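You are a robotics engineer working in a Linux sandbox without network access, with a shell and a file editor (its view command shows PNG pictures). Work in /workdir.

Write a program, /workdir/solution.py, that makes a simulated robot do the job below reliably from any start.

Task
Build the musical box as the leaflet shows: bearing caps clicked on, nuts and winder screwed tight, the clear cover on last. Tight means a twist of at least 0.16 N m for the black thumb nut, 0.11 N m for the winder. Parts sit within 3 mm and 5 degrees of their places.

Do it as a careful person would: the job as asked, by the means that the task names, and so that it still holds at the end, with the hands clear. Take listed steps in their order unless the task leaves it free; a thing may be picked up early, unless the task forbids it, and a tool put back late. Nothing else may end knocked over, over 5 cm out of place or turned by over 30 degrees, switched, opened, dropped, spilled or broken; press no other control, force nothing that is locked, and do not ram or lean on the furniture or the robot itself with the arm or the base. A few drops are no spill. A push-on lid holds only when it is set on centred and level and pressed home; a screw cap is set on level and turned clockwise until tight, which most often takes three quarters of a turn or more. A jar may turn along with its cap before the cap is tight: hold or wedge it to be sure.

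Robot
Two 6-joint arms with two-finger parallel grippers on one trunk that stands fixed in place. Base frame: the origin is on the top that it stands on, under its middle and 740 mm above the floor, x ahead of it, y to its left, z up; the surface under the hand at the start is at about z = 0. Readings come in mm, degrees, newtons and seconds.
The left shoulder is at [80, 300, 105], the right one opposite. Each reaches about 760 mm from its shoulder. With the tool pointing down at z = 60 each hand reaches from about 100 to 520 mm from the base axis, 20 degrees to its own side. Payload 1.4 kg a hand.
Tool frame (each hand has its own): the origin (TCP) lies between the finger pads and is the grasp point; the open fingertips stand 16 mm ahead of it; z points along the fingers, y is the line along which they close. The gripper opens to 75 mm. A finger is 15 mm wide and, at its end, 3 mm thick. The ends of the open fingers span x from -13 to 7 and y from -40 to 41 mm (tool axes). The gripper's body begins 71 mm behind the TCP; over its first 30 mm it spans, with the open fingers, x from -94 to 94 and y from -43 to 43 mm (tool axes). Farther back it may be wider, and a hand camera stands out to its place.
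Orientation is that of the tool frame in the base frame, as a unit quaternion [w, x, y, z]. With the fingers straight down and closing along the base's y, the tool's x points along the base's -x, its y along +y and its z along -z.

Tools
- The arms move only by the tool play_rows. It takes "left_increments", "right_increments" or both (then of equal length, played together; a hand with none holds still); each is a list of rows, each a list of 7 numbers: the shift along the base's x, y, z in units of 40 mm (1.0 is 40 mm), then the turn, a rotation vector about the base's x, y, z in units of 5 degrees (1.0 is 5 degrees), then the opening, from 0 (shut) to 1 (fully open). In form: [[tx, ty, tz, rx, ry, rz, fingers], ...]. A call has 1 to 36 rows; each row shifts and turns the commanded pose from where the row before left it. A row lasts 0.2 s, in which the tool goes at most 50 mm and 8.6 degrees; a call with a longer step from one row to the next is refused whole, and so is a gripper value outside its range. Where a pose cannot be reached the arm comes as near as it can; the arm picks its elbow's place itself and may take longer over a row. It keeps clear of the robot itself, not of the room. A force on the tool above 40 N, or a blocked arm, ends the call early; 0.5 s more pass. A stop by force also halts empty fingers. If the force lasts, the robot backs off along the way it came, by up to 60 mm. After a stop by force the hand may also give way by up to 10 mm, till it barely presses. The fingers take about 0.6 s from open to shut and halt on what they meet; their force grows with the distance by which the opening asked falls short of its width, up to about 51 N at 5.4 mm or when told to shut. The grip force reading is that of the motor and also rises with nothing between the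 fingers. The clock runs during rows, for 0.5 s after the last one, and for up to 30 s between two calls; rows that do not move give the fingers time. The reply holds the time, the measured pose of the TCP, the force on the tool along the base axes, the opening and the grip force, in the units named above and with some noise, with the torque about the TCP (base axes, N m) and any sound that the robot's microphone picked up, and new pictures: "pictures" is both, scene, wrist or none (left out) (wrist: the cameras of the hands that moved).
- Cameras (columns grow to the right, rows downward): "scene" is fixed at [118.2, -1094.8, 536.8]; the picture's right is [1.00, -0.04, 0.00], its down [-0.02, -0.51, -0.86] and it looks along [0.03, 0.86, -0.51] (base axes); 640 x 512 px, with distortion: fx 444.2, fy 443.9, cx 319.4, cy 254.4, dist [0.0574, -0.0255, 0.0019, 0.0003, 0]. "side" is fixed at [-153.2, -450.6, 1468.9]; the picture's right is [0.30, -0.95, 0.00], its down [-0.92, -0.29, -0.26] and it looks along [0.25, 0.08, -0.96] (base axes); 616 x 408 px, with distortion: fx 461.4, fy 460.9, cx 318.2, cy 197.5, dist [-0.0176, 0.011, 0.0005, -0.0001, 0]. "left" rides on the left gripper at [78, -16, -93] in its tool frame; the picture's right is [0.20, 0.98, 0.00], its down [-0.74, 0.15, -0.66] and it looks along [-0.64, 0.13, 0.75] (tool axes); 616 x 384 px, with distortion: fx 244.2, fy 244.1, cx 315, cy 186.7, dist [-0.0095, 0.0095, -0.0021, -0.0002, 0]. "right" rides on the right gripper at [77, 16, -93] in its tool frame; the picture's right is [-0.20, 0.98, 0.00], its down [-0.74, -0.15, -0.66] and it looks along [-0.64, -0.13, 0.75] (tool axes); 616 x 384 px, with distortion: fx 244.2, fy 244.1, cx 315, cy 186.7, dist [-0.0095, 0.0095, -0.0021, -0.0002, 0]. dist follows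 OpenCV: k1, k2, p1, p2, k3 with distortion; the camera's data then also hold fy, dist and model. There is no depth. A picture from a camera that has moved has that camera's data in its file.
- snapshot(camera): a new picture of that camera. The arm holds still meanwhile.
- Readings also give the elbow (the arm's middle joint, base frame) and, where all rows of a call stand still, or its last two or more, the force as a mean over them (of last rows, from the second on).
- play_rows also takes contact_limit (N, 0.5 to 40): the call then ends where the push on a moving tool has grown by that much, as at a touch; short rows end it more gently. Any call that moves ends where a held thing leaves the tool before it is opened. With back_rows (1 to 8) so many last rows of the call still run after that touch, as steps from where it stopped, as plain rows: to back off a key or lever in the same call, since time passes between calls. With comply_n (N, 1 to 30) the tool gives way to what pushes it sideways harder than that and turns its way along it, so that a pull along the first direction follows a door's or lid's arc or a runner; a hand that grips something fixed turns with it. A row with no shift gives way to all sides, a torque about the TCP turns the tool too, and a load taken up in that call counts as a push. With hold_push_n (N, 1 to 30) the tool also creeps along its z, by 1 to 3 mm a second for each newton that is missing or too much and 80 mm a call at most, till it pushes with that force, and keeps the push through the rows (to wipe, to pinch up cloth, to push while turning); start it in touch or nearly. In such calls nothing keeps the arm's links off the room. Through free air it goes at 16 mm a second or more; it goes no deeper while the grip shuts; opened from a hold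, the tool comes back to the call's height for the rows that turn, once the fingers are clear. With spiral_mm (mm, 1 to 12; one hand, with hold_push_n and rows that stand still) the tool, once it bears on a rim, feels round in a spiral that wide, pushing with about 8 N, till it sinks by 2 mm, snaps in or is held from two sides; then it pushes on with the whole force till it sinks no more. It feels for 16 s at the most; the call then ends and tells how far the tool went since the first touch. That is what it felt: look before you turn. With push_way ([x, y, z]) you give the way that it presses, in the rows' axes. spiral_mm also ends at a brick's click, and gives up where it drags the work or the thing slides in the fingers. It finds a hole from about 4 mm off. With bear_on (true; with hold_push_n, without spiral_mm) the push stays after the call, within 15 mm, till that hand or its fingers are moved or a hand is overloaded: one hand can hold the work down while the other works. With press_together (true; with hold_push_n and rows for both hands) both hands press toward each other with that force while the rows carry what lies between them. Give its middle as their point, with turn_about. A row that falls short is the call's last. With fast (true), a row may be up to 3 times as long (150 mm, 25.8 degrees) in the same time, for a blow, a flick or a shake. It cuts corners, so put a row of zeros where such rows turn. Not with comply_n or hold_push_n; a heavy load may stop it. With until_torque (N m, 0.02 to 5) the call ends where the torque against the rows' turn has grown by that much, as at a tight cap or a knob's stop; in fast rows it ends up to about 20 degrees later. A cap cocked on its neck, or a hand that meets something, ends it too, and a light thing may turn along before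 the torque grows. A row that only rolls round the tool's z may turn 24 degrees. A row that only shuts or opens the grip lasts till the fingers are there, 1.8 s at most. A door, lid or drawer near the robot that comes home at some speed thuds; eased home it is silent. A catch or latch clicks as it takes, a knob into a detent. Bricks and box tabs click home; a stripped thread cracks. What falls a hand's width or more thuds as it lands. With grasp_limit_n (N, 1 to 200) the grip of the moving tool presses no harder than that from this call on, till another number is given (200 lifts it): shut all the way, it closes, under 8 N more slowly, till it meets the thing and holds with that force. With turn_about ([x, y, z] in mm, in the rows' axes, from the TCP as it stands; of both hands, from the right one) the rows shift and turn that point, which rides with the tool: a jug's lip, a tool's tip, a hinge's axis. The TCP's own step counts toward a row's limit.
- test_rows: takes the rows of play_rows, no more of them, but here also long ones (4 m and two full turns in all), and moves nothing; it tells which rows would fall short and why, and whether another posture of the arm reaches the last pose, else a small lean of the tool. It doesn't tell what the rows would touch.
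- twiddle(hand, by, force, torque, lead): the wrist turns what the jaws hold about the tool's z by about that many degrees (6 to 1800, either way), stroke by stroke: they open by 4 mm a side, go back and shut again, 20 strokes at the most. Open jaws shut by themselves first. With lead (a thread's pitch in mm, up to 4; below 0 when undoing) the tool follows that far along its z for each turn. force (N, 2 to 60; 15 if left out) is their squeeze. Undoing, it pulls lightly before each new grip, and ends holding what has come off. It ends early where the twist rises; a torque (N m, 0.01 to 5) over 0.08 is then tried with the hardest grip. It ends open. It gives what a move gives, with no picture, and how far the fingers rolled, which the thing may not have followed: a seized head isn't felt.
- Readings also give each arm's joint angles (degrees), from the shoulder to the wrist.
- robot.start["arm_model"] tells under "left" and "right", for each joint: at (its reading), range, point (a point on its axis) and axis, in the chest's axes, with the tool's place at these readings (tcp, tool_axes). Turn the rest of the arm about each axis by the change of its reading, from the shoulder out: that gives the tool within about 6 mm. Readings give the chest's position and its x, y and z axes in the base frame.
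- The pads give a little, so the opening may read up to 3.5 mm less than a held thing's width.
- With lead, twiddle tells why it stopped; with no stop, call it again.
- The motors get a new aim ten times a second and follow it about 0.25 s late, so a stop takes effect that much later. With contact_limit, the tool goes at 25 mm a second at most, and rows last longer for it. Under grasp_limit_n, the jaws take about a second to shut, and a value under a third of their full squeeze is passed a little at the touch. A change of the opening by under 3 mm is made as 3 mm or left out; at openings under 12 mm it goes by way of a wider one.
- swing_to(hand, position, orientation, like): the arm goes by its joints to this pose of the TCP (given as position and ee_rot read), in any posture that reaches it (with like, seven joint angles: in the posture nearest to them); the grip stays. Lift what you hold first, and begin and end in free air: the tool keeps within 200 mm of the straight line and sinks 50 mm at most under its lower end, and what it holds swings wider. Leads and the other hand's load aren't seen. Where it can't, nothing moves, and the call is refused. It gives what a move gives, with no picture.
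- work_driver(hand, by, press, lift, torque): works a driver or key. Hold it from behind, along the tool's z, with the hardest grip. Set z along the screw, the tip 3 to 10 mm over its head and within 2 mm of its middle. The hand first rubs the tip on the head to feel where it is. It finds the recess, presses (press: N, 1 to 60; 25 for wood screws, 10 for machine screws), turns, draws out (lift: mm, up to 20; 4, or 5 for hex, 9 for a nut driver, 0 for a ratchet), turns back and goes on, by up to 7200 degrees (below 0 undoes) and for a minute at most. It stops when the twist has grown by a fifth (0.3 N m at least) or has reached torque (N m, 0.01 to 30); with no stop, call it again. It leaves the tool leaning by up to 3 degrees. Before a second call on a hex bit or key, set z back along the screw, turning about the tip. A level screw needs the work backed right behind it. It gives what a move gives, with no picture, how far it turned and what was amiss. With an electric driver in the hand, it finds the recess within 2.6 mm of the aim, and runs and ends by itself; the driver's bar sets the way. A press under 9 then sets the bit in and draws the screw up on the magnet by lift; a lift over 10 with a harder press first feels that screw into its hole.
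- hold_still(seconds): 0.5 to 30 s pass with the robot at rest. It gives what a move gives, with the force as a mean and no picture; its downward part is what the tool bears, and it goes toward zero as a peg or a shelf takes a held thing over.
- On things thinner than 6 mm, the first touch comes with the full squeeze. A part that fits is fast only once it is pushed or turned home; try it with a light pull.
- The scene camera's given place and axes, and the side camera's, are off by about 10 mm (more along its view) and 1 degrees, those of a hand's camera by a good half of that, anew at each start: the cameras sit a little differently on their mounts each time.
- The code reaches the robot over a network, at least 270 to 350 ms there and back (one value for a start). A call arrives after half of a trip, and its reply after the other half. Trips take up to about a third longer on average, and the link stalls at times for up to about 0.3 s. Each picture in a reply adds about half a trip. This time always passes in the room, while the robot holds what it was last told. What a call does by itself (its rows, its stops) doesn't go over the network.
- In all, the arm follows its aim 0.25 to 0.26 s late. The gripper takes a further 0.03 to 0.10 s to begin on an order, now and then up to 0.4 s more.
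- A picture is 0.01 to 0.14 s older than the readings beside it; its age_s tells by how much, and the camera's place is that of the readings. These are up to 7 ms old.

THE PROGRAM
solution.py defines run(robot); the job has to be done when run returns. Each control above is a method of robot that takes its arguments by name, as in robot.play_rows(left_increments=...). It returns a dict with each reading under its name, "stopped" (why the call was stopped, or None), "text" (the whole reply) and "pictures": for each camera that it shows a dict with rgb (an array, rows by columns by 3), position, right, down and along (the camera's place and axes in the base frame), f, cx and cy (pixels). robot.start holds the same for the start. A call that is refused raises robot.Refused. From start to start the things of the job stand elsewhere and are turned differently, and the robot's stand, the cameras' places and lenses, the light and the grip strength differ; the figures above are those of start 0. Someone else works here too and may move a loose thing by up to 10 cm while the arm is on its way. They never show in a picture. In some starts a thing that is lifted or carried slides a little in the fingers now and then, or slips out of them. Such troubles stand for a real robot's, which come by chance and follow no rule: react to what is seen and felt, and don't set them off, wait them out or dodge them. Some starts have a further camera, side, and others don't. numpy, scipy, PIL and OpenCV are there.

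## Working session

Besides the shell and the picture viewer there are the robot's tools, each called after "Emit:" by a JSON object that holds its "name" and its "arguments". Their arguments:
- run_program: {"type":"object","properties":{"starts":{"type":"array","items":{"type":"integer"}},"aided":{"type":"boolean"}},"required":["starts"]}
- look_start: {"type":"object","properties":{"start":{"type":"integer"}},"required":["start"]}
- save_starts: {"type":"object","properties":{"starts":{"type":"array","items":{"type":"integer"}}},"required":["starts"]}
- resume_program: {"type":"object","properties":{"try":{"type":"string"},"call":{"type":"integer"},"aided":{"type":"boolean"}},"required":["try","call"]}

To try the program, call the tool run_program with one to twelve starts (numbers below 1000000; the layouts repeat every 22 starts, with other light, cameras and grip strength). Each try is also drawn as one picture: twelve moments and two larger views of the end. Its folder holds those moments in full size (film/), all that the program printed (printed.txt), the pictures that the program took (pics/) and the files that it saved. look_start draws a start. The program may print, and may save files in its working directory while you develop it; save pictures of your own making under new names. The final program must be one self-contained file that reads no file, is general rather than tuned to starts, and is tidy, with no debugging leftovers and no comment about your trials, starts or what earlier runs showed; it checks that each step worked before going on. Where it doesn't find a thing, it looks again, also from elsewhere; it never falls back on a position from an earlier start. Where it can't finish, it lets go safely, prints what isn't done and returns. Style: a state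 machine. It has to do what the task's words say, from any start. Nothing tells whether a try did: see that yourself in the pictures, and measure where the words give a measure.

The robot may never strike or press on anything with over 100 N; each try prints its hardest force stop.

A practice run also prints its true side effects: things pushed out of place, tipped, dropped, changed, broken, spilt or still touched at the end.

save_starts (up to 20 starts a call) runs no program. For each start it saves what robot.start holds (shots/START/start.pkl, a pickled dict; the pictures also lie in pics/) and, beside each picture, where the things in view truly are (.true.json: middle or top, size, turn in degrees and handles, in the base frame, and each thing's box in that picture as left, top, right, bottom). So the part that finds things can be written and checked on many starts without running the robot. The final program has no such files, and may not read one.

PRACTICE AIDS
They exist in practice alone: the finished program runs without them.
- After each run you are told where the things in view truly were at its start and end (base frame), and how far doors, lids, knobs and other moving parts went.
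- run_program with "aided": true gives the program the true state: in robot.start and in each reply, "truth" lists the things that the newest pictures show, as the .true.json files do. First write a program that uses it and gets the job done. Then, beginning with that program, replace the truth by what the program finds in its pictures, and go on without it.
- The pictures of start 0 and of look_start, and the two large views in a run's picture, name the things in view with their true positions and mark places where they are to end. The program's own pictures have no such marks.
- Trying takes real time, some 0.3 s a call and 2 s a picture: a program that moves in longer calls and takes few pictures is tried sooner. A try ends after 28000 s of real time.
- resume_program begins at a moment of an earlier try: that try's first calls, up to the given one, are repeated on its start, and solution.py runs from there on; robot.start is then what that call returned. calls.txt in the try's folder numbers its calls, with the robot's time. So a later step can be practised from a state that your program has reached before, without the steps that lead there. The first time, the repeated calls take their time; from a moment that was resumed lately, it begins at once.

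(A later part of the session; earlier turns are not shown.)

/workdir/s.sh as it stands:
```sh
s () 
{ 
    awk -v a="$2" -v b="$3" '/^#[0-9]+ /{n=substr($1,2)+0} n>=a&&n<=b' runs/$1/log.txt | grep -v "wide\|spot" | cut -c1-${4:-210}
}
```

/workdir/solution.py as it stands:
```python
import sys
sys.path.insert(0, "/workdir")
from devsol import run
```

```bash
cd /workdir; for d in runs/036_* runs/035_start62; do echo $d: $(ls $d | tr '\n' ' ') rec=$(ls $d/rec 2>/dev/null | wc -l) marks=$(ls $d/marks 2>/dev/null| wc -l) fit=$(ls $d/fit 2>/dev/null | wc -l); done; df -h /workdir | tail -1; du -sh runs; ls /tmp/*.py 2>/dev/null
```

```text
runs/036_start54: fit marks rec rec=0 marks=0 fit=0
runs/036_start55: fit marks rec rec=0 marks=0 fit=0
runs/036_start57: fit marks rec rec=0 marks=0 fit=0
runs/036_start59: fit marks rec rec=0 marks=0 fit=0
runs/036_start60: fit marks rec rec=0 marks=0 fit=0
runs/036_start75: fit marks rec rec=0 marks=0 fit=0
runs/036_start84: fit marks rec rec=0 marks=0 fit=0
runs/036_start87: fit marks rec rec=0 marks=0 fit=0
runs/035_start62: fit marks rec rec=0 marks=0 fit=0
/dev/vda        252G  7.4G   74G  10% /
5.3G	runs
/tmp/d1.py
/tmp/devsol_mock.py
/tmp/e1.py
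/tmp/e2.py
/tmp/e3.py
/tmp/e4.py
/tmp/e5.py
/tmp/e6.py
/tmp/e7.py
/tmp/t.py
/tmp/t2.py
/tmp/t3.py
```

```bash
cd /workdir; for d in runs/*; do n=$(find $d -type f | wc -l); [ $n -gt 0 ] && echo -n "$(basename $d):$n "; done; echo; ls -la runs/036_start75 runs/034_start50 | head -30; ls; sed -n 1,200p devhook.py
```

```text
004_start0:4 005_start22:4 006_start0:114 007_start1:14 007_start3:9 007_start4:14 008_start0:44 008_start1:44 008_start10:44 008_start13:14 008_start14:44 008_start2:44 008_start20:14 008_start21:44 008_start3:14 008_start4:14 008_start5:14 008_start9:14 009_start0:15 009_start19:15 009_start5:15 009_start7:15 009_start8:15 010_start0:175 010_start19:98 010_start5:54 010_start7:52 010_start8:95 011_start0:20 011_start19:86 011_start5:69 011_start7:52 011_start8:62 012_start0:5 012_start5:5 013_start19:9 014_start19:76 015_start0:158 015_start1:164 015_start19:160 015_start2:147 015_start5:236 015_start8:187 016_start1:5 017_start22:338 017_start23:480 017_start24:792 017_start25:631 017_start26:469 017_start27:393 017_start28:481 017_start29:197 017_start30:871 017_start31:382 018_start22:647 018_start23:630 019_start23:9 020_start23:98 020_start45:102 020_start46:101 020_start67:101 021_start22:118 021_start32:653 021_start34:647 022_start34:119 023_start22:135 024_start34:114 025_start32:37 026_start34:27 027_start34:160 028_start33:759 028_start35:793 028_start37:821 028_start38:809 029_start36:4 030_start39:841 030_start40:1033 030_start41:620 030_start42:695 030_start43:727 031_start43:13 032_start43:164 033_start40:58 
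runs/034_start50:
total 52
drwxr-xr-x   5 agent agent  4096 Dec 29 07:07 .
drwxr-xr-x 109 agent agent  4096 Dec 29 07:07 ..
drwxr-xr-x   2 agent agent 20480 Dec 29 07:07 fit
drwxr-xr-x   2 agent agent  4096 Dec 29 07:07 marks
drwxr-xr-x   2 agent agent 20480 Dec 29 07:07 rec

runs/036_start75:
total 40
drwxr-xr-x   5 agent agent  4096 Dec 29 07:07 .
drwxr-xr-x 109 agent agent  4096 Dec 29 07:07 ..
drwxr-xr-x   2 agent agent 16384 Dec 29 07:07 fit
drwxr-xr-x   2 agent agent  4096 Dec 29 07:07 marks
drwxr-xr-x   2 agent agent 12288 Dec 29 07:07 rec
__pycache__
at.sh
ba2.py
ba_base.py
cal.py
cal2.py
cal3.py
capstat.py
cov.py
dbg.py
dev.json
dev.py
devhook.py
devsol.py
dump.py
dv.py
e1.py
e2.py
ed.py
exp1.py
exp2.py
exp3.py
exp4.py
exp5.py
exp6.py
fing.py
fing2.py
fing3.py
fm.py
hz.py
lg.sh
m2.log
m2.py
mk.sh
mock.py
mock2.py
mont.py
old
p1.py
p2.py
parts.py
pics
rep.py
resurvey.py
rp.py
runs
rv.py
s.sh
shots
sk1.py
slips.py
solution.py
src
st1.py
st2.py
start0
sv.py
t1.py
t10.py
t11.py
t12.py
t13.py
t14.py
t15.py
t16.py
t17.py
t18.py
t19.py
t2.py
t20.py
t21.py
t22.py
t23.py
t24.py
t3.py
t4.py
t5.py
t6.py
t7.py
t8b.py
t9.py
tp2.py
tplan.py
truth.py
v
x1.py


# ---- development hooks
import os, pickle, time, sys, json, glob, resource, traceback, io
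np.set_printoptions(precision=2, suppress=True, linewidth=220)
DEV = dict(calls=0, shown=0, quiet=0, last={})
def log(*a):
    with open('log.txt', 'a') as f: print(*a, file=f)
def show(picture, body, fit, tag=''):
    B = picture.arm.belief
    uv = picture.pixels(apply(fit.T, body.shape.corners)); c = (uv.max(0) + uv.min(0)) / 2; r = float(np.clip((uv.max(0) - uv.min(0)).max() * .75, 45, 260)); sc = 200 / r
    A = np.array([[sc, 0, 200 - sc * c[0]], [0, sc, 200 - sc * c[1]]])
    im = cv2.warpAffine(picture.rgb[:, :, ::-1], A, (400, 400), flags=cv2.INTER_CUBIC); im = ((im / 255.) ** .8 * 255).astype(np.uint8)
    for u, v in Outline(picture, body.shape, fit.T, B.blockers(picture, body)).uv @ A[:, :2].T + A[:, 2]: cv2.circle(im, (int(u + .5), int(v + .5)), 0, (255, 0, 255), -1)
    DEV['shown'] += 1; name = '%03d_%02d_%s' % (DEV['calls'], DEV['shown'] % 100, body.name.replace(' ', '_'))
    cv2.putText(im, name + ' %.2f' % fit.support + tag, (4, 14), 0, .5, (0, 255, 255), 1); os.makedirs('fit', exist_ok=True); cv2.imwrite('fit/' + name + '.jpg', im, [1, 90])
class Recorder:
    def __init__(s, robot): s.r = robot; s.start = robot.start; s.Refused = robot.Refused
    def __getstate__(s): return {}
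    def __getattr__(s, name):
        if name.startswith('__'): raise AttributeError(name)
        def call(**k):
            r = getattr(s.r, name)(**k); DEV['calls'] += 1
            if name == 'test_rows':
                if 'short' in r['text']: log('#%d test' % DEV['calls'], len(list(k.values())[0]), r['text'][:200])
                return r
            os.makedirs('rec', exist_ok=True); q = dict(r)
            q['pictures'] = {h: {**p, 'rgb': cv2.imencode('.png', np.asarray(p['rgb']))[1]} for h, p in (r.get('pictures') or {}).items()}
            pickle.dump((name, k, q), open('rec/%04d.pkl' % DEV['calls'], 'wb'))
            h = k.get('hand') or ('left' if 'left_increments' in k else 'right'); rows = k.get(h + '_increments')
            o = {a: b for a, b in k.items() if 'increments' not in a}
            if h + '_position' in r:
                tot = np.sum(rows, 0)[:6] * [40, 40, 40, 5, 5, 5] if rows else ''
                extra = [l for l in r['text'].split('\n') if l and not l.startswith(('t:', 'left_', 'right_', 'chest', 'left joints', 'right joints', 'truth'))]
                log('#%d t%.0f %s n%d' % (DEV['calls'], r['t'], h[0], len(rows or ())), np.round(tot, 1) if rows else '', ' '.join('%s=%s' % (a[:5], b) for a, b in o.items()), '-> p', r[h + '_position'], 'F', r[h + '_ft_force'], 'M', r[h + '_torque'], 'gap', r[h + '_finger_gap'], r[h + '_grasp_force'], ('STOP ' + str(r['stopped'])[11:90]) if r['stopped'] else '', ' | '.join(l for l in extra if not l.startswith('stopped in row'))[:400])
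            DEV['last'] = r
            return r
        return call
def wrap_method(cls, name, make):
    setattr(cls, name, make(getattr(cls, name)))
def _quiet(f):
    def g(self, *a, **k):
        DEV['quiet'] += 1; t = time.process_time(); before = [b for b in self.belief.bodies if b.T is None]
        try: return f(self, *a, **k)
        finally:
            DEV['quiet'] -= 1
            for b in before:
                if b.T is not None: log('  FOUND', b.name, b.T[:3, 3], 'yaw %.0f' % bearing(b.T[:, 0]), 'merit %.2f' % DEV.get('merits', {}).get(id(b), 0))
            if time.process_time() - t > 1: log('  find took %.0f s' % (time.process_time() - t))
    return g
for _n in ('find', 'try_at'): wrap_method(Finder, _n, _quiet)
def _enter(f):
    def g(self, body, T, first, pictures, merit):
        DEV.setdefault('merits', {})[id(body)] = merit
        return f(self, body, T, first, pictures, merit)
    return g
wrap_method(Finder, 'enter', _enter)
def _measure(f):
    def g(self, picture, body, pinned=None, spread=None):
        fit = f(self, picture, body, pinned, spread)
        if not DEV['quiet'] and not DEV.get('mock'):
            lk = likeness(picture, body.shape, fit.T, self.blockers(picture, body)) if body.name != 'base' and spread is not SLID else ()
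            log('   ', 'wide' if spread is SLID else 'insp' if spread is not None else 'meas', body.name, 'sup %.2f share %.2f surp %.1f' % (fit.support, fit.share, fit.surprise), np.array(lk), fit.move)
            if spread is not SLID: show(picture, body, fit)
        return fit
    return g
wrap_method(Belief, 'measure', _measure)
def _feel(f):
    def g(self, arm, point, height, *a): log('    feel', point, height); return f(self, arm, point, height, *a)
    return g
wrap_method(Belief, 'feel', _feel)
def _fingers(f):
    def g(self, picture): r = f(self, picture); log('fingers', picture.arm.name, r); return r
    return g
wrap_method(Belief, 'see_fingers', _fingers)
def _play(f):
    def g(self, *a, **k):
        try: return f(self, *a, **k)
        finally:
            job = DEV.get('job')
            if job and self.load is not None and self.load.holder is self and job.steps and DEV.get('state') == 'insert':
                B = job.belief; T = inv(B.base.T) @ B.where(self.load); S = job.step.seat; ax = 0 if job.step.name == 'cylinder' else 2
                if np.linalg.norm(T[:2, 3] - S[:2, 3]) < 10: log('      off', T[:3, 3] - S[:3, 3], 'tilt %.1f' % angle_between(T[:3, ax], S[:3, ax]))
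    return g
wrap_method(Arm, 'play', _play)
def _judge(f):
    def g(self, seen):
        st = self.step; r = f(self, seen)
        log('    JUDGE', r.name, seen[:3, 3] - st.seat[:3, 3], 'misfit', st.misfit(seen)); return r
    return g
wrap_method(Job, 'judge', _judge)
def _settle(f):
    def g(shape, spread, error, *views):
        move, fits = f(shape, spread, error, *views)
        if DEV.get('state') == 'verify':
            log('    insp', move, [(round(x.support, 2), round(x.share, 2), round(likeness(x.picture, shape, x.T, x.others)[0], 2)) for x in fits])
            show(fits[-1].picture, DEV['job'].part, fits[-1], ' insp')
        return move, fits
    return g
settle = _settle(settle)
def _spot(f):
    def g(self, clues, points, passed=()):
        t = time.process_time(); r = f(self, clues, points, passed); log('    spot', r, len(clues), 'pics %.1f s' % (time.process_time() - t)); return r
    return g
wrap_method(Seeker, 'spot', _spot)
def _srate(f):
    def g(self, clues, guess):
        r = f(self, clues, guess); DEV.setdefault('rated', []).append(r); return r
    return g
wrap_method(Seeker, 'rate', _srate)
def _senter(f):
    def g(self, clues, point):
        DEV['rated'] = []; t = time.process_time(); r = f(self, clues, point); R = sorted(DEV['rated'], key=lambda e: -e[0])
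        log('    SEEK', r, '%d guesses %.0f s' % (len(R), time.process_time() - t))
        for m, T, lv in R[:4]: log('        %.2f' % m, lv, apply(T, self.shape.centre), 'up', T[2, :3])
        for c in clues: show(c.picture, self.body, type('F', (), dict(T=c.view @ R[0][1], support=R[0][0])), ' seek')
        return r
    return g
wrap_method(Seeker, 'enter', _senter)
def _follow(f):
    """Fault injection: opens the fingers part way along a carry."""
    def g(self, postures, **k):
        job = DEV.get('job'); faults = DEV.get('faults', [])
        if job and self.load is not None and faults and STEPS.index(job.step) == faults[0][0] and DEV['state'] in faults[0][2:] + ['insert']:
            share = faults.pop(0)[1]; rs = self.readings_through(postures); n = max(1, round(share * len(rs)))
            self.play(rs[:n], rest=0); body, self.load = self.load, None
            self.grip(self.gap + 12); self.belief.lose(body); log('** INJECTED DROP at', body.last); self.grip(0)
            raise Slip('injected')
        return f(self, postures, **k)
    return g
wrap_method(Arm, 'follow', _follow)
def _statics():
    out = {'S' + k: v for k, v in globals().items() if isinstance(v, (Shape, Kind))}
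    out.update({'T%d' % i: s for i, s in enumerate(STEPS)})
    for k, kind in KINDS.items(): out.update({'G%s%d' % (k, i): g for i, g in enumerate(kind.grips)})
    return out
class _P(pickle.Pickler):
    ids = {id(v): k for k, v in _statics().items()}
    def persistent_id(self, o): return self.ids.get(id(o))
class _U(pickle.Unpickler):
    def persistent_load(self, k): return _statics().get(k)
def mark(job, state):
    os.makedirs('marks', exist_ok=True); keep = [a.reply for a in job.arms]
    for a in job.arms: a.reply = {k: v for k, v in a.reply.items() if k != 'pictures'}
    _P(open('marks/%04d_%s.pkl' % (DEV['calls'], state), 'wb')).dump(job)
    for a, r in zip(job.arms, keep): a.reply = r
def load_mark(path):
    job = _U(open(path, 'rb')).load()
    for a in job.arms: a.came_by = getattr(a, "came_by", a.joints)
    if not hasattr(job, 'progress'):
        job.progress = Progress(); job.calibrated = True; job.hands.hindered = False; job.eyes.misses = 0
        for b in job.belief.bodies: b.last = None
        for b in [b for b in job.belief.bodies if b.seat is not None and b is not job.part]: job.belief.merge(b)
        job.room.trunk = job.room.fixtures[:3]; job.room.margin = 1.0
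    job.progress.__dict__ = {**Progress().__dict__, **job.progress.__dict__}
    job.steps = STEPS[len(STEPS) - len(job.steps):] if job.steps and job.steps[-1].name == 'cover' else [next(t for t in STEPS if (t.seat == u.seat).all()) for u in job.steps]
    return job
def _state(name):
    def make(f):
        def g(self):
            DEV['job'], DEV['state'] = self, name; t = time.process_time()
            log('== %s %s  [call %d, setbacks %d, cpu %.0f, rss %d]' % (name.upper(), self.steps[0].name if self.steps else '', DEV['calls'], self.progress.setbacks, t, resource.getrusage(0).ru_maxrss / 1024))
            if not DEV.get('mock'): mark(self, name)
            try: r = f(self)
            except Setback as e:
                log('!! SETBACK', e, '@', ' < '.join(x.name for x in traceback.extract_tb(e.__traceback__)[::-1] if x.name != 'g')); print('setback at call', DEV['calls'], name, self.steps[0].name if self.steps else '', e); raise
            except Exception as e:
                log('!! ERROR', traceback.format_exc()); print('ERROR at call', DEV['calls'], name, repr(e))
                if DEV.get('mock'): traceback.print_exc(); sys.exit()
                raise
            if name == 'plan' and self.leg is not None:
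                l = self.leg; K = KINDS[self.part.name].grips
                log('   leg', r.name, l.arm.name, K.index(l.grip) if l.grip in K else '*', 'last' if l.last else l.rest[:3, 3] if l.rest is not None else '', 'part at', self.belief.where(self.part)[:3, 3], 'cpu %.1f' % (time.process_time() - t))
            return r
        return g
    return make
for _s in State:
    if _s is not State.DONE: wrap_method(Job, _s.name.lower(), _state(_s.name.lower()))
def run(robot):
    cfg = json.load(open('/workdir/dev.json')); start = os.getcwd().split('start')[-1].split('_')[0]; rec = Recorder(robot)
    DEV['faults'] = cfg.get('faults', {}).get(start, [])
    if cfg.get('resume') and robot.start['t'] > 0:
        path = cfg['resume'][start]; job = load_mark('/workdir/runs/' + path); name = os.path.basename(path)[:-4]; DEV['calls'] = int(name[:4])
        for a in job.arms: a.robot = rec; a.note(robot.start)
        exec(cfg.get('patch', ''), globals(), dict(job=job))
        return job.run(State[name[5:].upper()])
    os.makedirs('rec', exist_ok=True); pickle.dump(robot.start, open('rec/start.pkl', 'wb')); job = Job(rec)
    if cfg.get('script'): return exec(open('/workdir/' + cfg['script']).read(), {**globals(), 'job': job, 'robot': robot})
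    if start in cfg.get('subsets', {}): job.steps = [STEPS[i] for i in cfg['subsets'][start]]
    job.run()
```

```bash
cd /workdir; rm -rf old/src_0730; cp -r src old/src_0730; for d in runs/00* runs/01* runs/02[0-7]*; do rm -rf $d/rec $d/fit $d/marks; done; du -sh runs; cat mk.sh; ./mk.sh devhook.py; echo '{"subsets": {"75": [1, 2, 10], "59": [0, 1, 2], "53": [10]}}' > dev.json
```

```text
2.8G	runs
#!/bin/sh
cat src/[a-y]_*.py "$@" > devsol.py
printf 'import sys\nsys.path.insert(0, "/workdir")\nfrom devsol import run\n' > solution.py
```

Emit:
{"name": "run_program", "arguments": {"starts": [75,59,53]}}

```text
start 75: the program ran to its end; ended at 1258 s after 1159 calls; force stops 0; side effects: none; picture: runs/037_start75/film.png
truly, at the start (base frame, mm): pinned cylinder middle [243.0, -31.0, 16.0], turned 3.0 degrees; steel comb middle [364.0, -110.0, 17.0], turned -87.0 degrees; copper clamp bar middle [425.0, -107.0, 16.0], turned -87.0 degrees; spring barrel middle [248.0, -221.0, 11.0], turned 67.0 degrees; governor wheel middle [7.0, -177.0, 9.0], turned 134.0 degrees; air brake middle [324.0, -272.0, 12.0], turned -44.0 degrees; clear cover middle [448.0, 140.0, 50.0], turned -90.0 degrees; bearing cap middle [472.0, -172.0, 5.0], turned -40.0 degrees; bearing cap middle [147.0, 26.0, 5.0], turned -161.0 degrees; black thumb nut middle [385.0, -270.0, 7.0], turned 46.0 degrees; black thumb nut middle [91.0, -6.0, 7.0], turned 103.0 degrees; winder middle [341.0, -215.0, 6.0], turned 121.0 degrees; key block middle [412.0, 438.0, 29.0], turned -90.0 degrees; key block middle [255.0, 438.0, 29.0], turned -90.0 degrees; comb rest middle [384.0, -109.0, 7.0], turned -87.0 degrees; musical box base middle [275.0, 140.0, 37.0], turned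 -90.0 degrees
truly, at the end (base frame, mm): pinned cylinder middle [243.0, -31.0, 16.0], turned 3.0 degrees; steel comb middle [364.0, -110.0, 17.0], turned -87.0 degrees; copper clamp bar middle [425.0, -107.0, 16.0], turned -87.0 degrees; spring barrel middle [248.0, -221.0, 11.0], turned 67.0 degrees; governor wheel middle [297.0, 48.0, 43.0], turned 37.0 degrees; air brake middle [324.0, -272.0, 12.0], turned -44.0 degrees; clear cover middle [448.0, 140.0, 50.0], turned -90.0 degrees; bearing cap middle [297.0, 72.0, 64.0], turned -90.0 degrees; bearing cap middle [297.0, 201.0, 64.0], turned -90.0 degrees; black thumb nut middle [385.0, -270.0, 7.0], turned 46.0 degrees; black thumb nut middle [91.0, -6.0, 7.0], turned 103.0 degrees; winder middle [341.0, -215.0, 6.0], turned 121.0 degrees; key block middle [255.0, 438.0, 29.0], turned -90.0 degrees; black piano key middle [190.0, 585.0, 15.0], turned -180.0 degrees; black piano key middle [232.0, 585.0, 15.0], turned -180.0 degrees; black piano key middle [274.0, 585.0, 15.0], turned -180.0 degrees
setback at call 56 grasp cap it slipped out of the fingers
setback at call 169 grasp cap it is not where it was
setback at call 204 grasp cap it is not where it was
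setback at call 290 grasp cap no free way for the arm
setback at call 291 slide cap no hand can pick it up
setback at call 301 search cap it is not to be found
setback at call 359 grasp cap it is not where it was
setback at call 383 grasp cap it is not where it was
setback at call 440 grasp cap it is not where it was
setback at call 441 slide cap no hand can pick it up
setback at call 452 search cap it is not to be found
setback at call 503 grasp cap it is not where it was
setback at call 589 grasp cap no free way for the arm
setback at call 590 slide cap no hand can pick it up
setback at call 598 search cap it is not to be found
setback at call 751 grasp wheel it is not where it was
setback at call 821 grasp wheel no free way for the arm
The musical box is built.

start 59: the program ran to its end; ended at 579 s after 503 calls; force stops 0; side effects: none; picture: runs/037_start59/film.png
truly, at the start (base frame, mm): pinned cylinder middle [31.0, -103.0, 15.0], turned 16.0 degrees; steel comb middle [373.0, -101.0, 17.0], turned -93.0 degrees; copper clamp bar middle [434.0, -105.0, 16.0], turned -93.0 degrees; spring barrel middle [425.0, -241.0, 11.0], turned 5.0 degrees; governor wheel middle [283.0, -257.0, 9.0], turned 151.0 degrees; air brake middle [286.0, -62.0, 12.0], turned 150.0 degrees; clear cover middle [443.0, 127.0, 50.0], turned -89.0 degrees; bearing cap middle [475.0, -168.0, 5.0], turned -179.0 degrees; bearing cap middle [71.0, -171.0, 5.0], turned 177.0 degrees; black thumb nut middle [179.0, -191.0, 7.0], turned 122.0 degrees; black thumb nut middle [398.0, -303.0, 7.0], turned -132.0 degrees; winder middle [310.0, -198.0, 6.0], turned -43.0 degrees; key block middle [412.0, 438.0, 29.0], turned -90.0 degrees; key block middle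 [255.0, 438.0, 29.0], turned -90.0 degrees; musical box base middle [275.0, 140.0, 37.0], turned -90.0 degrees; comb rest middle [393.0, -102.0, 7.0], turned -93.0 degrees
truly, at the end (base frame, mm): pinned cylinder middle [297.0, 136.0, 58.0], turned -90.0 degrees; steel comb middle [373.0, -101.0, 17.0], turned -93.0 degrees; copper clamp bar middle [434.0, -105.0, 16.0], turned -93.0 degrees; spring barrel middle [425.0, -241.0, 11.0], turned 5.0 degrees; governor wheel middle [283.0, -257.0, 9.0], turned 151.0 degrees; air brake middle [286.0, -62.0, 12.0], turned 150.0 degrees; clear cover middle [443.0, 127.0, 50.0], turned -89.0 degrees; bearing cap middle [297.0, 202.0, 64.0], turned 90.0 degrees; bearing cap middle [297.0, 73.0, 64.0], turned 90.0 degrees; black thumb nut middle [179.0, -191.0, 7.0], turned 122.0 degrees; black thumb nut middle [398.0, -303.0, 7.0], turned -132.0 degrees; winder middle [310.0, -198.0, 6.0], turned -43.0 degrees; key block middle [255.0, 438.0, 29.0], turned -90.0 degrees; black piano key middle [190.0, 585.0, 15.0], turned -180.0 degrees; black piano key middle [232.0, 585.0, 15.0], turned -180.0 degrees; black piano key middle [274.0, 585.0, 15.0], turned -180.0 degrees
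setback at call 90 grasp cap the arm fell short
setback at call 136 grasp cap no free way for the arm
setback at call 161 grasp cap it is not where it was
setback at call 251 grasp cap no free way for the arm
setback at call 251 slide cap no hand can pick it up
setback at call 281 grasp cap the arm fell short
setback at call 365 grasp cap no free way for the arm
The musical box is built.

start 53: the program ran to its end; ended at 292 s after 419 calls; force stops 0; side effects: none; picture: runs/037_start53/film.png
truly, at the start (base frame, mm): pinned cylinder middle [243.0, -31.0, 16.0], turned 3.0 degrees; steel comb middle [364.0, -110.0, 17.0], turned -87.0 degrees; copper clamp bar middle [425.0, -107.0, 16.0], turned -87.0 degrees; spring barrel middle [248.0, -221.0, 11.0], turned 67.0 degrees; governor wheel middle [7.0, -177.0, 9.0], turned 134.0 degrees; air brake middle [324.0, -272.0, 12.0], turned -44.0 degrees; clear cover middle [448.0, 140.0, 50.0], turned -90.0 degrees; bearing cap middle [472.0, -172.0, 5.0], turned -40.0 degrees; bearing cap middle [147.0, 26.0, 5.0], turned -161.0 degrees; black thumb nut middle [385.0, -270.0, 7.0], turned 46.0 degrees; black thumb nut middle [91.0, -6.0, 7.0], turned 103.0 degrees; winder middle [341.0, -215.0, 6.0], turned 121.0 degrees; key block middle [412.0, 438.0, 29.0], turned -90.0 degrees; key block middle [255.0, 438.0, 29.0], turned -90.0 degrees; comb rest middle [384.0, -109.0, 7.0], turned -87.0 degrees; musical box base middle [275.0, 140.0, 37.0], turned -90.0 degrees
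truly, at the end (base frame, mm): pinned cylinder middle [243.0, -31.0, 16.0], turned 3.0 degrees; steel comb middle [364.0, -110.0, 17.0], turned -87.0 degrees; copper clamp bar middle [425.0, -107.0, 16.0], turned -87.0 degrees; spring barrel middle [248.0, -221.0, 11.0], turned 67.0 degrees; governor wheel middle [297.0, 48.0, 43.0], turned -169.0 degrees; air brake middle [324.0, -272.0, 12.0], turned -44.0 degrees; clear cover middle [448.0, 140.0, 50.0], turned -90.0 degrees; bearing cap middle [472.0, -172.0, 5.0], turned -40.0 degrees; bearing cap middle [147.0, 26.0, 5.0], turned -161.0 degrees; black thumb nut middle [385.0, -270.0, 7.0], turned 46.0 degrees; black thumb nut middle [91.0, -6.0, 7.0], turned 103.0 degrees; winder middle [341.0, -215.0, 6.0], turned 121.0 degrees; key block middle [255.0, 438.0, 29.0], turned -90.0 degrees; black piano key middle [190.0, 585.0, 15.0], turned -180.0 degrees; black piano key middle [232.0, 585.0, 15.0], turned -180.0 degrees; black piano key middle [274.0, 585.0, 15.0], turned -180.0 degrees
setback at call 81 grasp wheel the arm was stopped on its way
setback at call 120 grasp wheel the arm was stopped on its way
setback at call 135 grasp wheel no free way for the arm
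The musical box is built.
```

```bash
cd /workdir; echo '{}' > dev.json; . ./s.sh; s 037_start75 40 310 190 | grep -v " test \|meas \|^   *0\.\|feel\|  off " | grep -v "^== \(LOCATE\|RECOVER\|PLAN\)" | cut -c1-175 | head -150
```

```text
#40 t87 l n5 [-15.5 -91.7   2.    0.    1.5  30.1] pictu=wrist -> p [252.8, 119.3, 137.2] F [-0.1, 0.5, -0.4] M [0.02, 0.0, -0.01] gap 0.0 42.4  
#42 t90 l n10 [-18.6  63.4   2.    0.9   1.4  70.2] pictu=wrist -> p [233.7, 182.8, 141.1] F [0.9, 0.0, -0.2] M [0.02, 0.04, 0.01] gap 0.0 42.7  
#44 t93 l n5 [   5.  -104.3   -0.4   -0.     1.6   30.2] pictu=wrist -> p [237.5, 79.4, 140.9] F [-0.6, -0.2, -0.4] M [-0.04, 0.0, 0.03] gap 0.0 42.7  
== NEXT_STEP cap  [call 44, setbacks 0, cpu 26, rss 356]
   leg GRASP left 4 [165.09  26.75   5.  ] part at [161.51  34.88   4.97] cpu 1.8
== GRASP cap  [call 48, setbacks 0, cpu 28, rss 356]
#50 t98 l n5 [-92.8 -57.7 -89.2  -2.    4.6 -10. ] pictu=wrist -> p [145.2, 22.0, 52.7] F [-0.3, 0.8, -0.5] M [0.0, 0.0, 0.04] gap 41.2 0.0  
#51 t100 l n3 [ -0.6  -1.3 -17.1  -0.1   0.4  -1.2] pictu=wrist -> p [144.7, 20.4, 36.4] F [0.2, -0.3, 0.6] M [-0.02, -0.01, 0.03] gap 41.2 0.1  
#52 t102 l n7 [  0.1   0.1 -22.8  -0.    0.2  -0.1] conta=5.0 pictu=wrist -> p [144.5, 20.1, 19.9] F [-0.5, 0.7, 0.9] M [0.01, -0.01, 0.02] gap 41.2 0.1 STOP row 6 (left hand)
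#53 t103 l n2 [0.4 0.6 1.7 0.1 0.1 0. ] conta=5.0 -> p [144.7, 20.8, 20.1] F [-0.3, -0.5, 0.1] M [0.01, 0.01, 0.02] gap 41.2 0.2  
#54 t105 l n2 [ 0.2 -0.1  1.4 -0.   0.1  0. ]  -> p [145.6, 20.6, 21.9] F [0.0, -0.1, 0.4] M [-0.03, 0.02, -0.01] gap 41.2 0.0  
#55 t106 l n1 [0. 0. 0. 0. 0. 0.]  -> p [145.4, 20.5, 21.9] F [-0.9, -0.5, -0.4] M [-0.02, 0.0, 0.01] gap 26.2 55.0  
#56 t107 l n4 [ 0.1  0.4 30.1 -0.  -0.   0. ] pictu=wrist -> p [146.1, 21.6, 51.8] F [0.2, -1.3, -0.6] M [0.0, -0.02, 0.0] gap 0.0 28.3 STOP row 4 (left hand): the held thing 
!! SETBACK it slipped out of the fingers @ play < probe < glide < lift < take < grasp
#57 t109 l n5 [ 0.1  0.4 30.1 -0.  -0.   0. ]  -> p [145.9, 21.5, 80.5] F [0.0, 0.8, 0.1] M [0.01, -0.05, 0.03] gap 0.0 28.4  
== SEARCH cap  [call 57, setbacks 1, cpu 29, rss 356]
#59 t113 l n13 [-12.9  22.7  63.1  -5.3  -8.3 -88.6] pictu=wrist -> p [132.7, 44.1, 144.5] F [0.0, 0.5, -0.6] M [-0.02, 0.0, 0.01] gap 0.0 28.1  
#61 t117 l n12 [ 49.5   3.4  -6.8 -12.3   4.  -79.7] pictu=wrist -> p [183.0, 47.7, 138.0] F [0.4, -0.7, -0.7] M [-0.02, -0.03, -0.02] gap 0.0 28.3  
#63 t121 l n10 [-44.7 -40.5 -72.8  11.5  -4.1  69.5] pictu=wrist -> p [138.2, 7.7, 64.4] F [0.4, -1.4, -0.6] M [0.02, 0.02, 0.01] gap 0.0 27.8  
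#65 t125 l n13 [-11.4  20.4   3.2 -10.7   6.7 -89.1] pictu=wrist -> p [127.3, 27.7, 68.2] F [0.0, 0.2, -0.2] M [0.0, 0.0, -0.04] gap 0.0 27.9  
#67 t132 l n27 [ 28.8  10.3  -2.2  25.6  -9.7 197.9] pictu=wrist -> p [154.9, 37.8, 65.5] F [-0.5, 0.0, -0.7] M [-0.02, -0.01, -0.02] gap 0.0 28.0  
    SEEK True 23 guesses 3 s
   leg GRASP left 4 [165.09  26.75   5.  ] part at [161.64  36.62   5.  ] cpu 1.6
== GRASP cap  [call 71, setbacks 1, cpu 34, rss 356]
#73 t139 l n3 [ -8.1 -15.2 -13.3  -2.1   4.5 -10.6] pictu=wrist -> p [147.3, 23.1, 52.9] F [-0.2, 0.6, 0.0] M [0.05, 0.01, 0.01] gap 40.9 0.1  
#74 t141 l n3 [ -0.8  -1.4 -17.3   0.    0.8   0.8] pictu=wrist -> p [146.0, 21.7, 35.8] F [-0.3, 0.0, 0.4] M [0.03, -0.03, 0.01] gap 40.9 0.0  
#75 t143 l n7 [  0.5  -0.1 -22.3  -0.1   0.3  -0.2] conta=5.0 pictu=wrist -> p [147.0, 22.2, 19.7] F [-0.3, 0.6, 2.6] M [0.06, -0.03, -0.01] gap 40.9 0.1 STOP row 6 (left hand
#76 t145 l n2 [-0.3 -0.3  1.9 -0.1  0.3 -1. ] conta=5.0 -> p [146.5, 21.8, 21.0] F [-0.8, 0.1, -1.2] M [0.02, 0.02, -0.01] gap 40.9 0.0  
#77 t146 l n1 [0. 0. 0. 0. 0. 0.]  -> p [146.8, 21.2, 21.7] F [-0.9, -0.4, -0.3] M [-0.02, -0.05, -0.01] gap 26.0 54.8  
#78 t148 l n4 [ 0.1  0.4 30.1 -0.  -0.   0. ] pictu=wrist -> p [147.3, 21.0, 50.4] F [-1.2, 0.7, 0.1] M [-0.02, 0.01, 0.0] gap 26.0 54.4  
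   leg SET_DOWN left * [165.09  26.75   5.  ] part at [161.32  34.6   34.56] cpu 1.5
== SET_DOWN cap  [call 81, setbacks 1, cpu 36, rss 356]
#84 t154 l n9 [  2.   -2.1  -8.2   0.2  -6.7 -48.2] pictu=wrist -> p [148.7, 18.8, 43.0] F [0.5, 0.9, 0.6] M [-0.01, 0.01, -0.05] gap 26.0 55.7  
#85 t155 l n3 [  0.1   0.1 -16.7   0.1  -0.8  -0. ]  -> p [149.4, 19.0, 27.6] F [0.1, 0.2, 0.7] M [0.02, 0.01, -0.01] gap 26.0 54.8  
#86 t157 l n8 [ -0.7  -0.2 -13.3   0.1  -0.2  -0.1] conta=4.0 -> p [149.1, 19.3, 21.6] F [0.4, -0.2, -0.1] M [-0.02, 0.03, 0.0] gap 26.0 55.1 STOP row 6 (left hand): the force
#87 t158 l n2 [0. 0. 0. 0. 0. 0.]  -> p [149.3, 19.3, 21.3] F [-1.1, -0.1, 1.5] M [-0.01, 0.0, 0.02] gap 37.0 0.0  
#88 t160 l n4 [ 0.2  0.4 30.1 -0.  -0.   0. ] pictu=wrist -> p [149.0, 19.2, 48.8] F [0.8, -0.8, 0.3] M [-0.03, 0.02, 0.01] gap 37.0 0.1  
   leg GRASP left 7 [156. 144.   0.] part at [166.44  26.95   5.03] cpu 1.7
== GRASP cap  [call 92, setbacks 1, cpu 38, rss 356]
#97 t168 l n10 [ -7.2   4.3   1.9 -21.9 -35.6   0.5] pictu=wrist -> p [140.6, 24.2, 52.3] F [0.4, -0.5, -0.1] M [0.0, 0.01, 0.01] gap 41.0 0.2  
#98 t169 l n3 [  3.7  -2.4 -18.   -0.5  -0.6  -0.2] pictu=wrist -> p [143.4, 21.6, 34.6] F [0.6, 0.0, 0.1] M [0.01, -0.03, 0.01] gap 41.0 0.0  
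#99 t171 l n2 [ 2.   0.2 -1.5  0.3 -0.1  0.1] conta=15.0 -> p [146.0, 21.9, 33.8] F [-0.5, 1.0, -0.2] M [-0.01, 0.0, 0.03] gap 41.0 0.0  
#100 t173 l n7 [ -0.8  -0.2 -21.7   0.2   0.1   0.2] conta=5.0 pictu=wrist -> p [146.9, 22.6, 20.4] F [-1.9, 0.8, 2.0] M [-0.03, 0.02, -0.03] gap 41.0 0.0 STOP row 6 (left han
#101 t174 l n2 [-1.7 -0.6  0.4  0.   0.3 -0. ] conta=5.0 -> p [145.1, 21.6, 20.9] F [0.2, 0.2, -0.5] M [-0.01, 0.0, 0.02] gap 41.0 0.0  
#102 t176 l n1 [0. 0. 0. 0. 0. 0.]  -> p [145.1, 20.5, 21.3] F [-0.6, -0.3, 0.1] M [0.01, -0.01, -0.01] gap 25.8 55.6  
#103 t177 l n4 [ 0.3  0.4 30.3 -0.  -0.  -0. ] pictu=wrist -> p [145.6, 22.6, 50.2] F [-0.1, -0.4, -0.4] M [-0.01, 0.01, 0.02] gap 25.8 54.4  
   leg SET_DOWN left * [ 164. -104.    0.] part at [169.36  26.73  33.33] cpu 1.1
== SET_DOWN cap  [call 104, setbacks 1, cpu 40, rss 356]
#108 t185 l n21 [  -1.9 -134.1   -7.5   97.4  -28.1 -108.8] pictu=wrist -> p [143.5, -112.0, 43.1] F [0.9, 0.5, -0.1] M [0.02, 0.0, 0.01] gap 25.8 55.1  
#109 t187 l n3 [  0.4   0.7 -16.7   0.6  -1.   -0.3]  -> p [144.1, -111.6, 27.4] F [0.7, 0.3, -0.4] M [0.01, 0.03, -0.04] gap 25.8 54.7  
#110 t189 l n8 [ -0.4   0.1 -13.    0.1  -0.2   0.2] conta=4.0 -> p [144.7, -111.1, 19.3] F [0.3, 0.6, -1.0] M [-0.01, 0.01, -0.03] gap 25.8 55.2 STOP row 8 (left hand): the f
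#111 t190 l n2 [0. 0. 0. 0. 0. 0.]  -> p [144.6, -112.8, 19.6] F [-0.1, -2.0, 1.6] M [0.03, -0.02, 0.02] gap 36.9 0.1  
#112 t192 l n4 [ 0.3  0.4 30.1 -0.  -0.  -0. ] pictu=wrist -> p [145.0, -110.0, 47.3] F [-0.3, -0.1, 0.0] M [-0.02, -0.01, 0.02] gap 36.9 0.1  
   leg GRASP left 0 last part at [ 164.95 -103.96   -0.02] cpu 0.0
== GRASP cap  [call 112, setbacks 1, cpu 41, rss 356]
#115 t195 l n6 [ 5.  -2.2  9.5 -5.5 30.5 -1.8] pictu=wrist -> p [148.6, -113.1, 59.1] F [0.5, 0.7, 0.1] M [0.0, -0.01, 0.02] gap 40.9 0.1  
#116 t197 l n2 [  1.1   0.9 -12.5  -0.3  -0.4   0.8] pictu=wrist -> p [149.7, -111.9, 45.5] F [-0.1, 1.5, 0.2] M [0.03, 0.0, -0.01] gap 40.9 0.0  
#117 t199 l n5 [  0.1  -0.6 -18.5  -0.3  -0.1   0.3] conta=5.0 -> p [149.7, -113.3, 28.4] F [0.1, -1.0, 0.1] M [0.01, 0.05, 0.01] gap 40.9 0.0  
#118 t200 l n1 [0. 0. 0. 0. 0. 0.]  -> p [149.5, -113.4, 28.1] F [0.6, 0.2, 1.7] M [0.03, 0.02, 0.03] gap 26.0 55.3  
#119 t202 l n4 [ 0.2  0.5 30.1 -0.  -0.   0. ] pictu=wrist -> p [150.1, -112.5, 56.1] F [-0.2, -0.9, -1.0] M [0.02, -0.01, 0.01] gap 26.0 55.1  
   leg INSERT left * last part at [ 164.74 -104.59   28.02] cpu 0.0
== INSERT cap  [call 119, setbacks 1, cpu 42, rss 356]
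#122 t206 l n13 [144.3 312.4  47.6  -2.6   6.5  80.1] pictu=wrist -> p [295.7, 199.8, 104.6] F [-0.3, 0.9, -0.5] M [-0.04, 0.0, -0.01] gap 26.0 55.2  
#123 t208 l n2 [-1.6 -0.8 -2.4  0.7 -0.6  0.2] conta=15.0 -> p [294.0, 199.0, 102.5] F [0.5, 0.5, 0.3] M [-0.02, 0.05, -0.01] gap 26.0 54.8  
#124 t209 l n3 [ 0.1 -0.9 -9.3  0.2 -0.3 -0. ] conta=8.0 pictu=wrist -> p [294.1, 197.0, 93.6] F [0.3, 0.6, 0.7] M [0.0, 0.0, -0.03] gap 26.0 55.1  
#125 t212 l n7 [ -0.   -0.8 -10.5   0.4  -0.1  -0.2] conta=6.0 -> p [293.2, 197.5, 84.0] F [-0.3, 0.3, -0.2] M [0.02, 0.02, 0.01] gap 26.0 54.8  
#126 t213 l n6 [  0.   -0.1 -11.    0.    0.    0. ] conta=6.0 -> p [293.0, 196.7, 78.1] F [0.6, 1.5, -3.4] M [-0.11, 0.06, 0.0] gap 26.0 54.4 STOP row 4 (left hand): the forc
#127 t214 l n2 [0. 0. 0. 0. 0. 0.]  -> p [293.3, 197.2, 78.6] F [0.1, 0.0, 0.0] M [-0.02, 0.02, -0.02] gap 33.1 0.0  
#128 t216 l n4 [-0.   0.2 30.1 -0.  -0.   0. ] pictu=wrist -> p [293.0, 198.1, 107.4] F [0.1, -0.5, -0.5] M [0.02, 0.01, 0.0] gap 33.1 0.0  
== VERIFY cap  [call 128, setbacks 1, cpu 43, rss 356]
    insp [ 0.34 -0.38  2.52  1.8   0.64  1.6 ] [(0.68, np.float64(0.81), 0.6)]
#130 t220 l n14 [ 14.5   2.9  14.8 -12.3 -13.8  97.5] pictu=wrist -> p [307.1, 200.7, 123.5] F [0.6, 0.0, 0.4] M [0.03, 0.01, 0.01] gap 33.1 0.1  
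    insp [ 0.44 -0.06  1.35  0.04 -1.    0.29] [(0.69, np.float64(0.75), 0.59), (0.67, np.float64(0.73), 0.62)]
    JUDGE NEXT_STEP [-0.44  0.06  1.35] misfit [0.45 1.35 1.05]
== NEXT_STEP cap  [call 130, setbacks 1, cpu 43, rss 356]
== SEARCH cap  [call 130, setbacks 0, cpu 43, rss 356]
#132 t224 l n8 [-132.4  263.1   46.5   -3.5    9.3   44.1]  -> p [174.9, 465.8, 168.7] F [0.7, 0.2, -0.4] M [-0.02, -0.03, 0.01] gap 33.1 0.0  
#134 t226 r n6 [-175.8   34.5    2.8    0.3    1.3  -33.6] pictu=wrist -> p [-2.0, -429.6, 168.6] F [-0.1, -0.2, 0.2] M [0.02, -0.02, 0.02] gap 0.0 42.4  
#136 t229 r n8 [122.6  -0.4   1.6  -0.1  -0.1  50. ] pictu=wrist -> p [120.8, -431.4, 171.1] F [0.3, -0.4, 1.4] M [-0.04, 0.0, -0.01] gap 0.0 41.8  
#138 t232 r n8 [77.7 94.2 -0.9  0.2  0.1 50. ] pictu=wrist -> p [198.3, -336.1, 168.8] F [-0.3, -1.0, -0.1] M [-0.03, -0.03, 0.01] gap 0.0 42.9  
#140 t235 r n8 [-20.8 118.3   1.4  -0.1  -0.3  49.6] pictu=wrist -> p [177.0, -218.6, 171.7] F [-0.5, -0.6, -1.4] M [-0.01, 0.02, 0.01] gap 0.0 42.3  
#142 t238 r n8 [-104.4   61.5   -1.5    0.1   -0.1   49.9] pictu=wrist -> p [72.0, -157.6, 171.3] F [-0.5, -0.4, 0.5] M [-0.03, 0.02, 0.01] gap 0.0 42.8  
#144 t240 r n7 [162.4 141.2 -36.1   0.1  -0.  -29.6] pictu=wrist -> p [235.5, -16.5, 134.5] F [-0.7, 0.0, 0.1] M [-0.01, -0.01, 0.02] gap 0.0 42.1  
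#146 t243 r n5 [ 117.4 -125.1    0.7    0.3    0.   -29.7] pictu=wrist -> p [352.1, -140.0, 136.5] F [0.0, -0.6, -0.3] M [0.0, 0.01, -0.01] gap 0.0 42.4  
#148 t245 r n6 [  38.7 -198.2   -1.3    0.2    0.2  -35.2] pictu=wrist -> p [392.0, -338.7, 135.7] F [-0.6, -0.4, -0.4] M [-0.01, -0.03, -0.03] gap 0.0 42.5  
#150 t248 r n7 [-103.2 -203.2   -0.5    0.1    0.1  -39.4] pictu=wrist -> p [288.4, -540.7, 133.7] F [0.8, 0.2, 0.4] M [-0.03, -0.02, 0.03] gap 0.0 42.3  
#152 t250 r n4 [-113.7   76.9   36.3    0.9   -0.9  -31.3]  -> p [174.9, -465.0, 169.4] F [1.0, -1.3, 0.9] M [0.01, 0.0, 0.0] gap 0.0 42.0  
#154 t254 l n15 [  49.8 -266.9    1.5    1.1    0.8 -111.4] pictu=wrist -> p [224.5, 197.7, 171.8] F [0.6, 0.1, -0.2] M [-0.02, -0.02, -0.01] gap 0.0 42.6  
#156 t257 l n6 [-103.3  -81.    -1.6   -0.    -0.2  -39.9] pictu=wrist -> p [121.0, 117.2, 170.9] F [0.2, -1.2, -0.4] M [0.0, 0.0, -0.01] gap 0.0 42.5  
  find took 5 s
#158 t266 l n12 [ 278.4 -315.5 -118.4  -33.3   -3.8   35.9] pictu=wrist -> p [400.4, -200.1, 51.8] F [-1.4, 1.4, -0.6] M [-0.02, 0.01, 0.01] gap 0.0 42.6  
#161 t269 l n6 [88.9 89.7 -4.3 -0.6  1.8 30.1] pictu=wrist -> p [488.2, -109.0, 45.5] F [1.4, -1.3, 0.1] M [-0.02, 0.01, 0.0] gap 0.0 42.1  
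#164 t273 l n7 [-85.7 -99.8   3.2   0.   -1.1 -19.6] pictu=wrist -> p [401.4, -208.2, 47.6] F [1.3, -2.4, 0.4] M [0.04, 0.01, -0.02] gap 0.0 42.3  
    SEEK True 32 guesses 4 s
   leg GRASP right *  part at [ 484.12 -164.69   21.05] cpu 1.0
== GRASP cap  [call 164, setbacks 0, cpu 56, rss 362]
#167 t284 l n22 [-226.7  672.   122.4   -2.    28.2  103.7]  -> p [176.4, 463.5, 172.3] F [0.0, 1.1, -0.1] M [0.0, -0.01, 0.0] gap 0.0 42.3  
#169 t288 r n12 [ 288.1  284.6 -117.7   -3.9   -4.7   57.9] pictu=wrist -> p [461.4, -180.7, 52.5] F [-1.4, -0.2, -0.6] M [0.01, -0.01, -0.04] gap 23.9 0.1  
!! SETBACK it is not where it was @ watch < take < grasp
#170 t290 r n5 [ 0.3 -0.2 30.   0.   0.  -0. ]  -> p [463.2, -180.3, 80.3] F [-0.6, -0.9, 0.1] M [0.03, 0.01, -0.01] gap 23.9 0.1  
== SEARCH cap  [call 170, setbacks 1, cpu 57, rss 362]
#172 t292 r n3 [-32.  -14.9  50.5   0.6   0.5  14.3] pictu=wrist -> p [431.0, -193.9, 132.0] F [0.4, -0.1, -0.1] M [-0.01, -0.01, -0.04] gap 23.9 0.0  
#174 t296 r n9 [ -4.5  55.5 -10.3  -9.2 -14.  -58.3] pictu=wrist -> p [426.2, -138.8, 121.7] F [0.0, 0.2, 0.2] M [0.02, 0.01, 0.0] gap 23.9 0.0  
#176 t299 r n9 [ 69.  -32.  -64.9   8.9  13.6  58. ] pictu=wrist -> p [495.6, -172.2, 57.3] F [-2.4, 0.1, -1.5] M [0.01, -0.03, 0.0] gap 23.9 0.2  
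#179 t303 r n11 [-15.1  -6.7  -1.1  13.9  -1.7  69.9] pictu=wrist -> p [480.8, -177.6, 55.7] F [-0.4, -1.0, 0.1] M [0.0, -0.02, -0.01] gap 23.9 0.0  
#181 t309 r n21 [   4.8  -10.2    5.7  -39.7    2.7 -145.2] pictu=wrist -> p [485.7, -188.5, 61.4] F [0.7, -1.4, 0.3] M [0.02, 0.01, -0.01] gap 23.9 0.1  
    SEEK True 29 guesses 4 s
   leg GRASP right 11 [140.  -66.5   5. ] part at [ 471.78 -156.2     5.  ] cpu 1.2
== GRASP cap  [call 182, setbacks 1, cpu 64, rss 362]
#184 t316 r n4 [-12.4  12.7 -16.    1.5   0.7  21. ] pictu=wrist -> p [473.6, -175.5, 45.3] F [0.6, 0.0, 0.4] M [-0.01, 0.02, -0.03] gap 41.0 0.0  
#185 t318 r n3 [ -0.5   0.2 -15.9   0.5   0.1   1.2] pictu=wrist -> p [473.3, -175.0, 30.1] F [-0.7, -0.4, 0.5] M [0.0, -0.01, -0.01] gap 41.0 0.1  
#186 t320 r n7 [ -0.4  -0.5 -22.4   0.1   0.2   0.3] conta=5.0 pictu=wrist -> p [472.7, -175.7, 15.6] F [-0.8, -0.7, 0.7] M [-0.02, -0.02, -0.03] gap 41.0 0.0 STOP row 7 (righ
#187 t322 r n2 [-0.2 -0.   1.4 -0.1 -0.2 -0.2] conta=5.0 -> p [473.4, -174.9, 16.4] F [0.7, 0.1, -0.6] M [-0.02, 0.02, -0.01] gap 41.0 0.1  
#188 t323 r n1 [0. 0. 0. 0. 0. 0.]  -> p [472.9, -175.3, 16.0] F [-0.4, 0.7, 0.5] M [0.02, -0.02, -0.02] gap 26.0 55.0  
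#189 t324 r n3 [ 0.3 -0.2 30.   0.   0.  -0. ] pictu=wrist -> p [471.8, -175.1, 44.1] F [0.7, 0.7, -1.2] M [0.03, 0.01, 0.01] gap 26.0 55.0  
   leg SET_DOWN right * [140.  -66.5   5. ] part at [ 470.12 -155.4    33.56] cpu 1.2
== SET_DOWN cap  [call 190, setbacks 1, cpu 65, rss 362]
#193 t332 r n19 [-322.3   92.5   -6.7    1.2   -3.1  127.5] pictu=wrist -> p [151.6, -84.2, 39.2] F [-0.6, 1.0, 0.1] M [-0.01, -0.02, -0.02] gap 26.0 54.7  
#194 t333 r n3 [ -2.5   1.6 -17.8  -1.    1.1   0.5]  -> p [147.7, -81.9, 21.6] F [0.0, -0.6, -0.8] M [-0.03, -0.01, 0.01] gap 26.0 54.8  
#195 t335 r n8 [  1.3  -0.8 -12.1   0.   -0.3   0. ] conta=4.0 -> p [147.8, -81.8, 16.1] F [1.0, 0.2, 0.8] M [-0.01, -0.01, -0.02] gap 26.0 55.5 STOP row 6 (right hand): the f
#196 t336 r n2 [0. 0. 0. 0. 0. 0.]  -> p [148.2, -81.5, 16.0] F [0.3, 0.0, -0.3] M [-0.01, 0.01, 0.03] gap 37.0 0.0  
#197 t338 r n3 [ 0.2  0.1 29.8 -0.   0.  -0. ] pictu=wrist -> p [148.2, -81.3, 44.6] F [0.2, 0.2, -1.0] M [-0.01, 0.01, 0.01] gap 37.0 0.1  
   leg GRASP left 7 [ 164. -104.    0.] part at [138.3  -65.51   5.02] cpu 1.1
== GRASP cap  [call 198, setbacks 1, cpu 67, rss 362]
#200 t344 r n18 [  26.5 -382.5  125.4   -3.     4.7 -142.9]  -> p [175.6, -464.1, 170.2] F [0.6, 0.2, -0.5] M [-0.05, -0.01, -0.04] gap 37.0 0.1  
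#203 t351 l n23 [ -49.6 -522.5 -117.7    1.9  -42.4 -143.6] pictu=wrist -> p [127.7, -60.4, 54.6] F [0.0, 1.0, -0.5] M [0.0, -0.03, -0.02] gap 41.2 0.1  
#204 t353 l n3 [ -0.   -1.1 -16.9   0.3  -0.5   1.3] pictu=wrist -> p [126.5, -60.4, 37.9] F [0.6, 0.1, 0.5] M [0.0, -0.01, -0.01] gap 41.2 0.1  
  FOUND cap [  78.18 -193.07    4.99] yaw 11 merit 0.34
!! SETBACK it is not where it was @ watch < watch_again < take < grasp
#205 t355 l n5 [ 0.2  0.4 30.2 -0.  -0.   0. ]  -> p [126.9, -60.8, 67.6] F [-0.1, 0.1, -0.7] M [0.01, 0.01, 0.0] gap 41.2 0.0  
   leg GRASP right * [ 175.59 -185.87    5.  ] part at [  78.18 -193.07    4.99] cpu 2.2
== GRASP cap  [call 210, setbacks 2, cpu 70, rss 362]
#214 t365 l n22 [ 47.8 524.6 102.4  -2.2  42.6 142.6]  -> p [174.7, 466.0, 170.4] F [0.2, -0.2, -1.2] M [-0.01, -0.01, -0.02] gap 41.2 0.1  
!! SETBACK no free way for the arm @ way < move < travel < take < grasp
== SLIDE cap  [call 291, setbacks 3, cpu 79, rss 362]
!! SETBACK no hand can pick it up @ slide
== SEARCH cap  [call 291, setbacks 4, cpu 79, rss 362]
#293 t402 l n22 [ -95.2 -608.2  -38.3   -8.6  -16.7 -153.4] pictu=wrist -> p [80.5, -142.4, 131.3] F [-0.1, -0.7, 0.1] M [-0.02, -0.02, 0.03] gap 41.2 0.0  
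#295 t405 l n8 [ 66.6 -22.6 -13.7  -8.6   6.8 -49.9] pictu=wrist -> p [147.1, -166.5, 118.7] F [-0.5, 0.9, -0.2] M [-0.02, 0.01, 0.01] gap 41.2 0.1  
    SEEK False 29 guesses 2 s
    SEEK False 32 guesses 2 s
#297 t413 l n5 [-147.8   37.6  -43.4    4.3   -8.3  -10.2] pictu=wrist -> p [-2.2, -131.0, 72.0] F [0.4, -1.1, 0.1] M [-0.02, 0.02, 0.0] gap 41.2 0.0  
#299 t415 l n4 [-34.5  13.   21.6  -2.5   8.9 -19.4] pictu=wrist -> p [-35.4, -116.1, 94.6] F [1.2, 0.7, 0.1] M [0.01, 0.01, 0.01] gap 41.2 0.1  
#301 t417 l n4 [29.4  8.  24.5  2.2 -9.2 19.7] pictu=wrist -> p [-6.7, -108.1, 119.7] F [0.8, 0.2, -0.9] M [0.0, 0.01, 0.01] gap 41.2 0.1  
    SEEK False 10 guesses 2 s
  find took 2 s
!! SETBACK it is not to be found @ search
#302 t423 l n5 [ 0.4  0.6 29.9  0.  -0.   0. ]  -> p [-7.3, -107.6, 150.4] F [-0.3, 1.2, -0.1] M [-0.01, 0.01, 0.02] gap 41.2 0.0  
== SEARCH cap  [call 302, setbacks 5, cpu 89, rss 362]
#304 t430 l n27 [182.  571.4  19.6  21.4  11.2 212.6]  -> p [175.9, 465.6, 171.5] F [0.8, 1.3, -0.2] M [0.0, 0.01, 0.01] gap 41.2 0.0  
```

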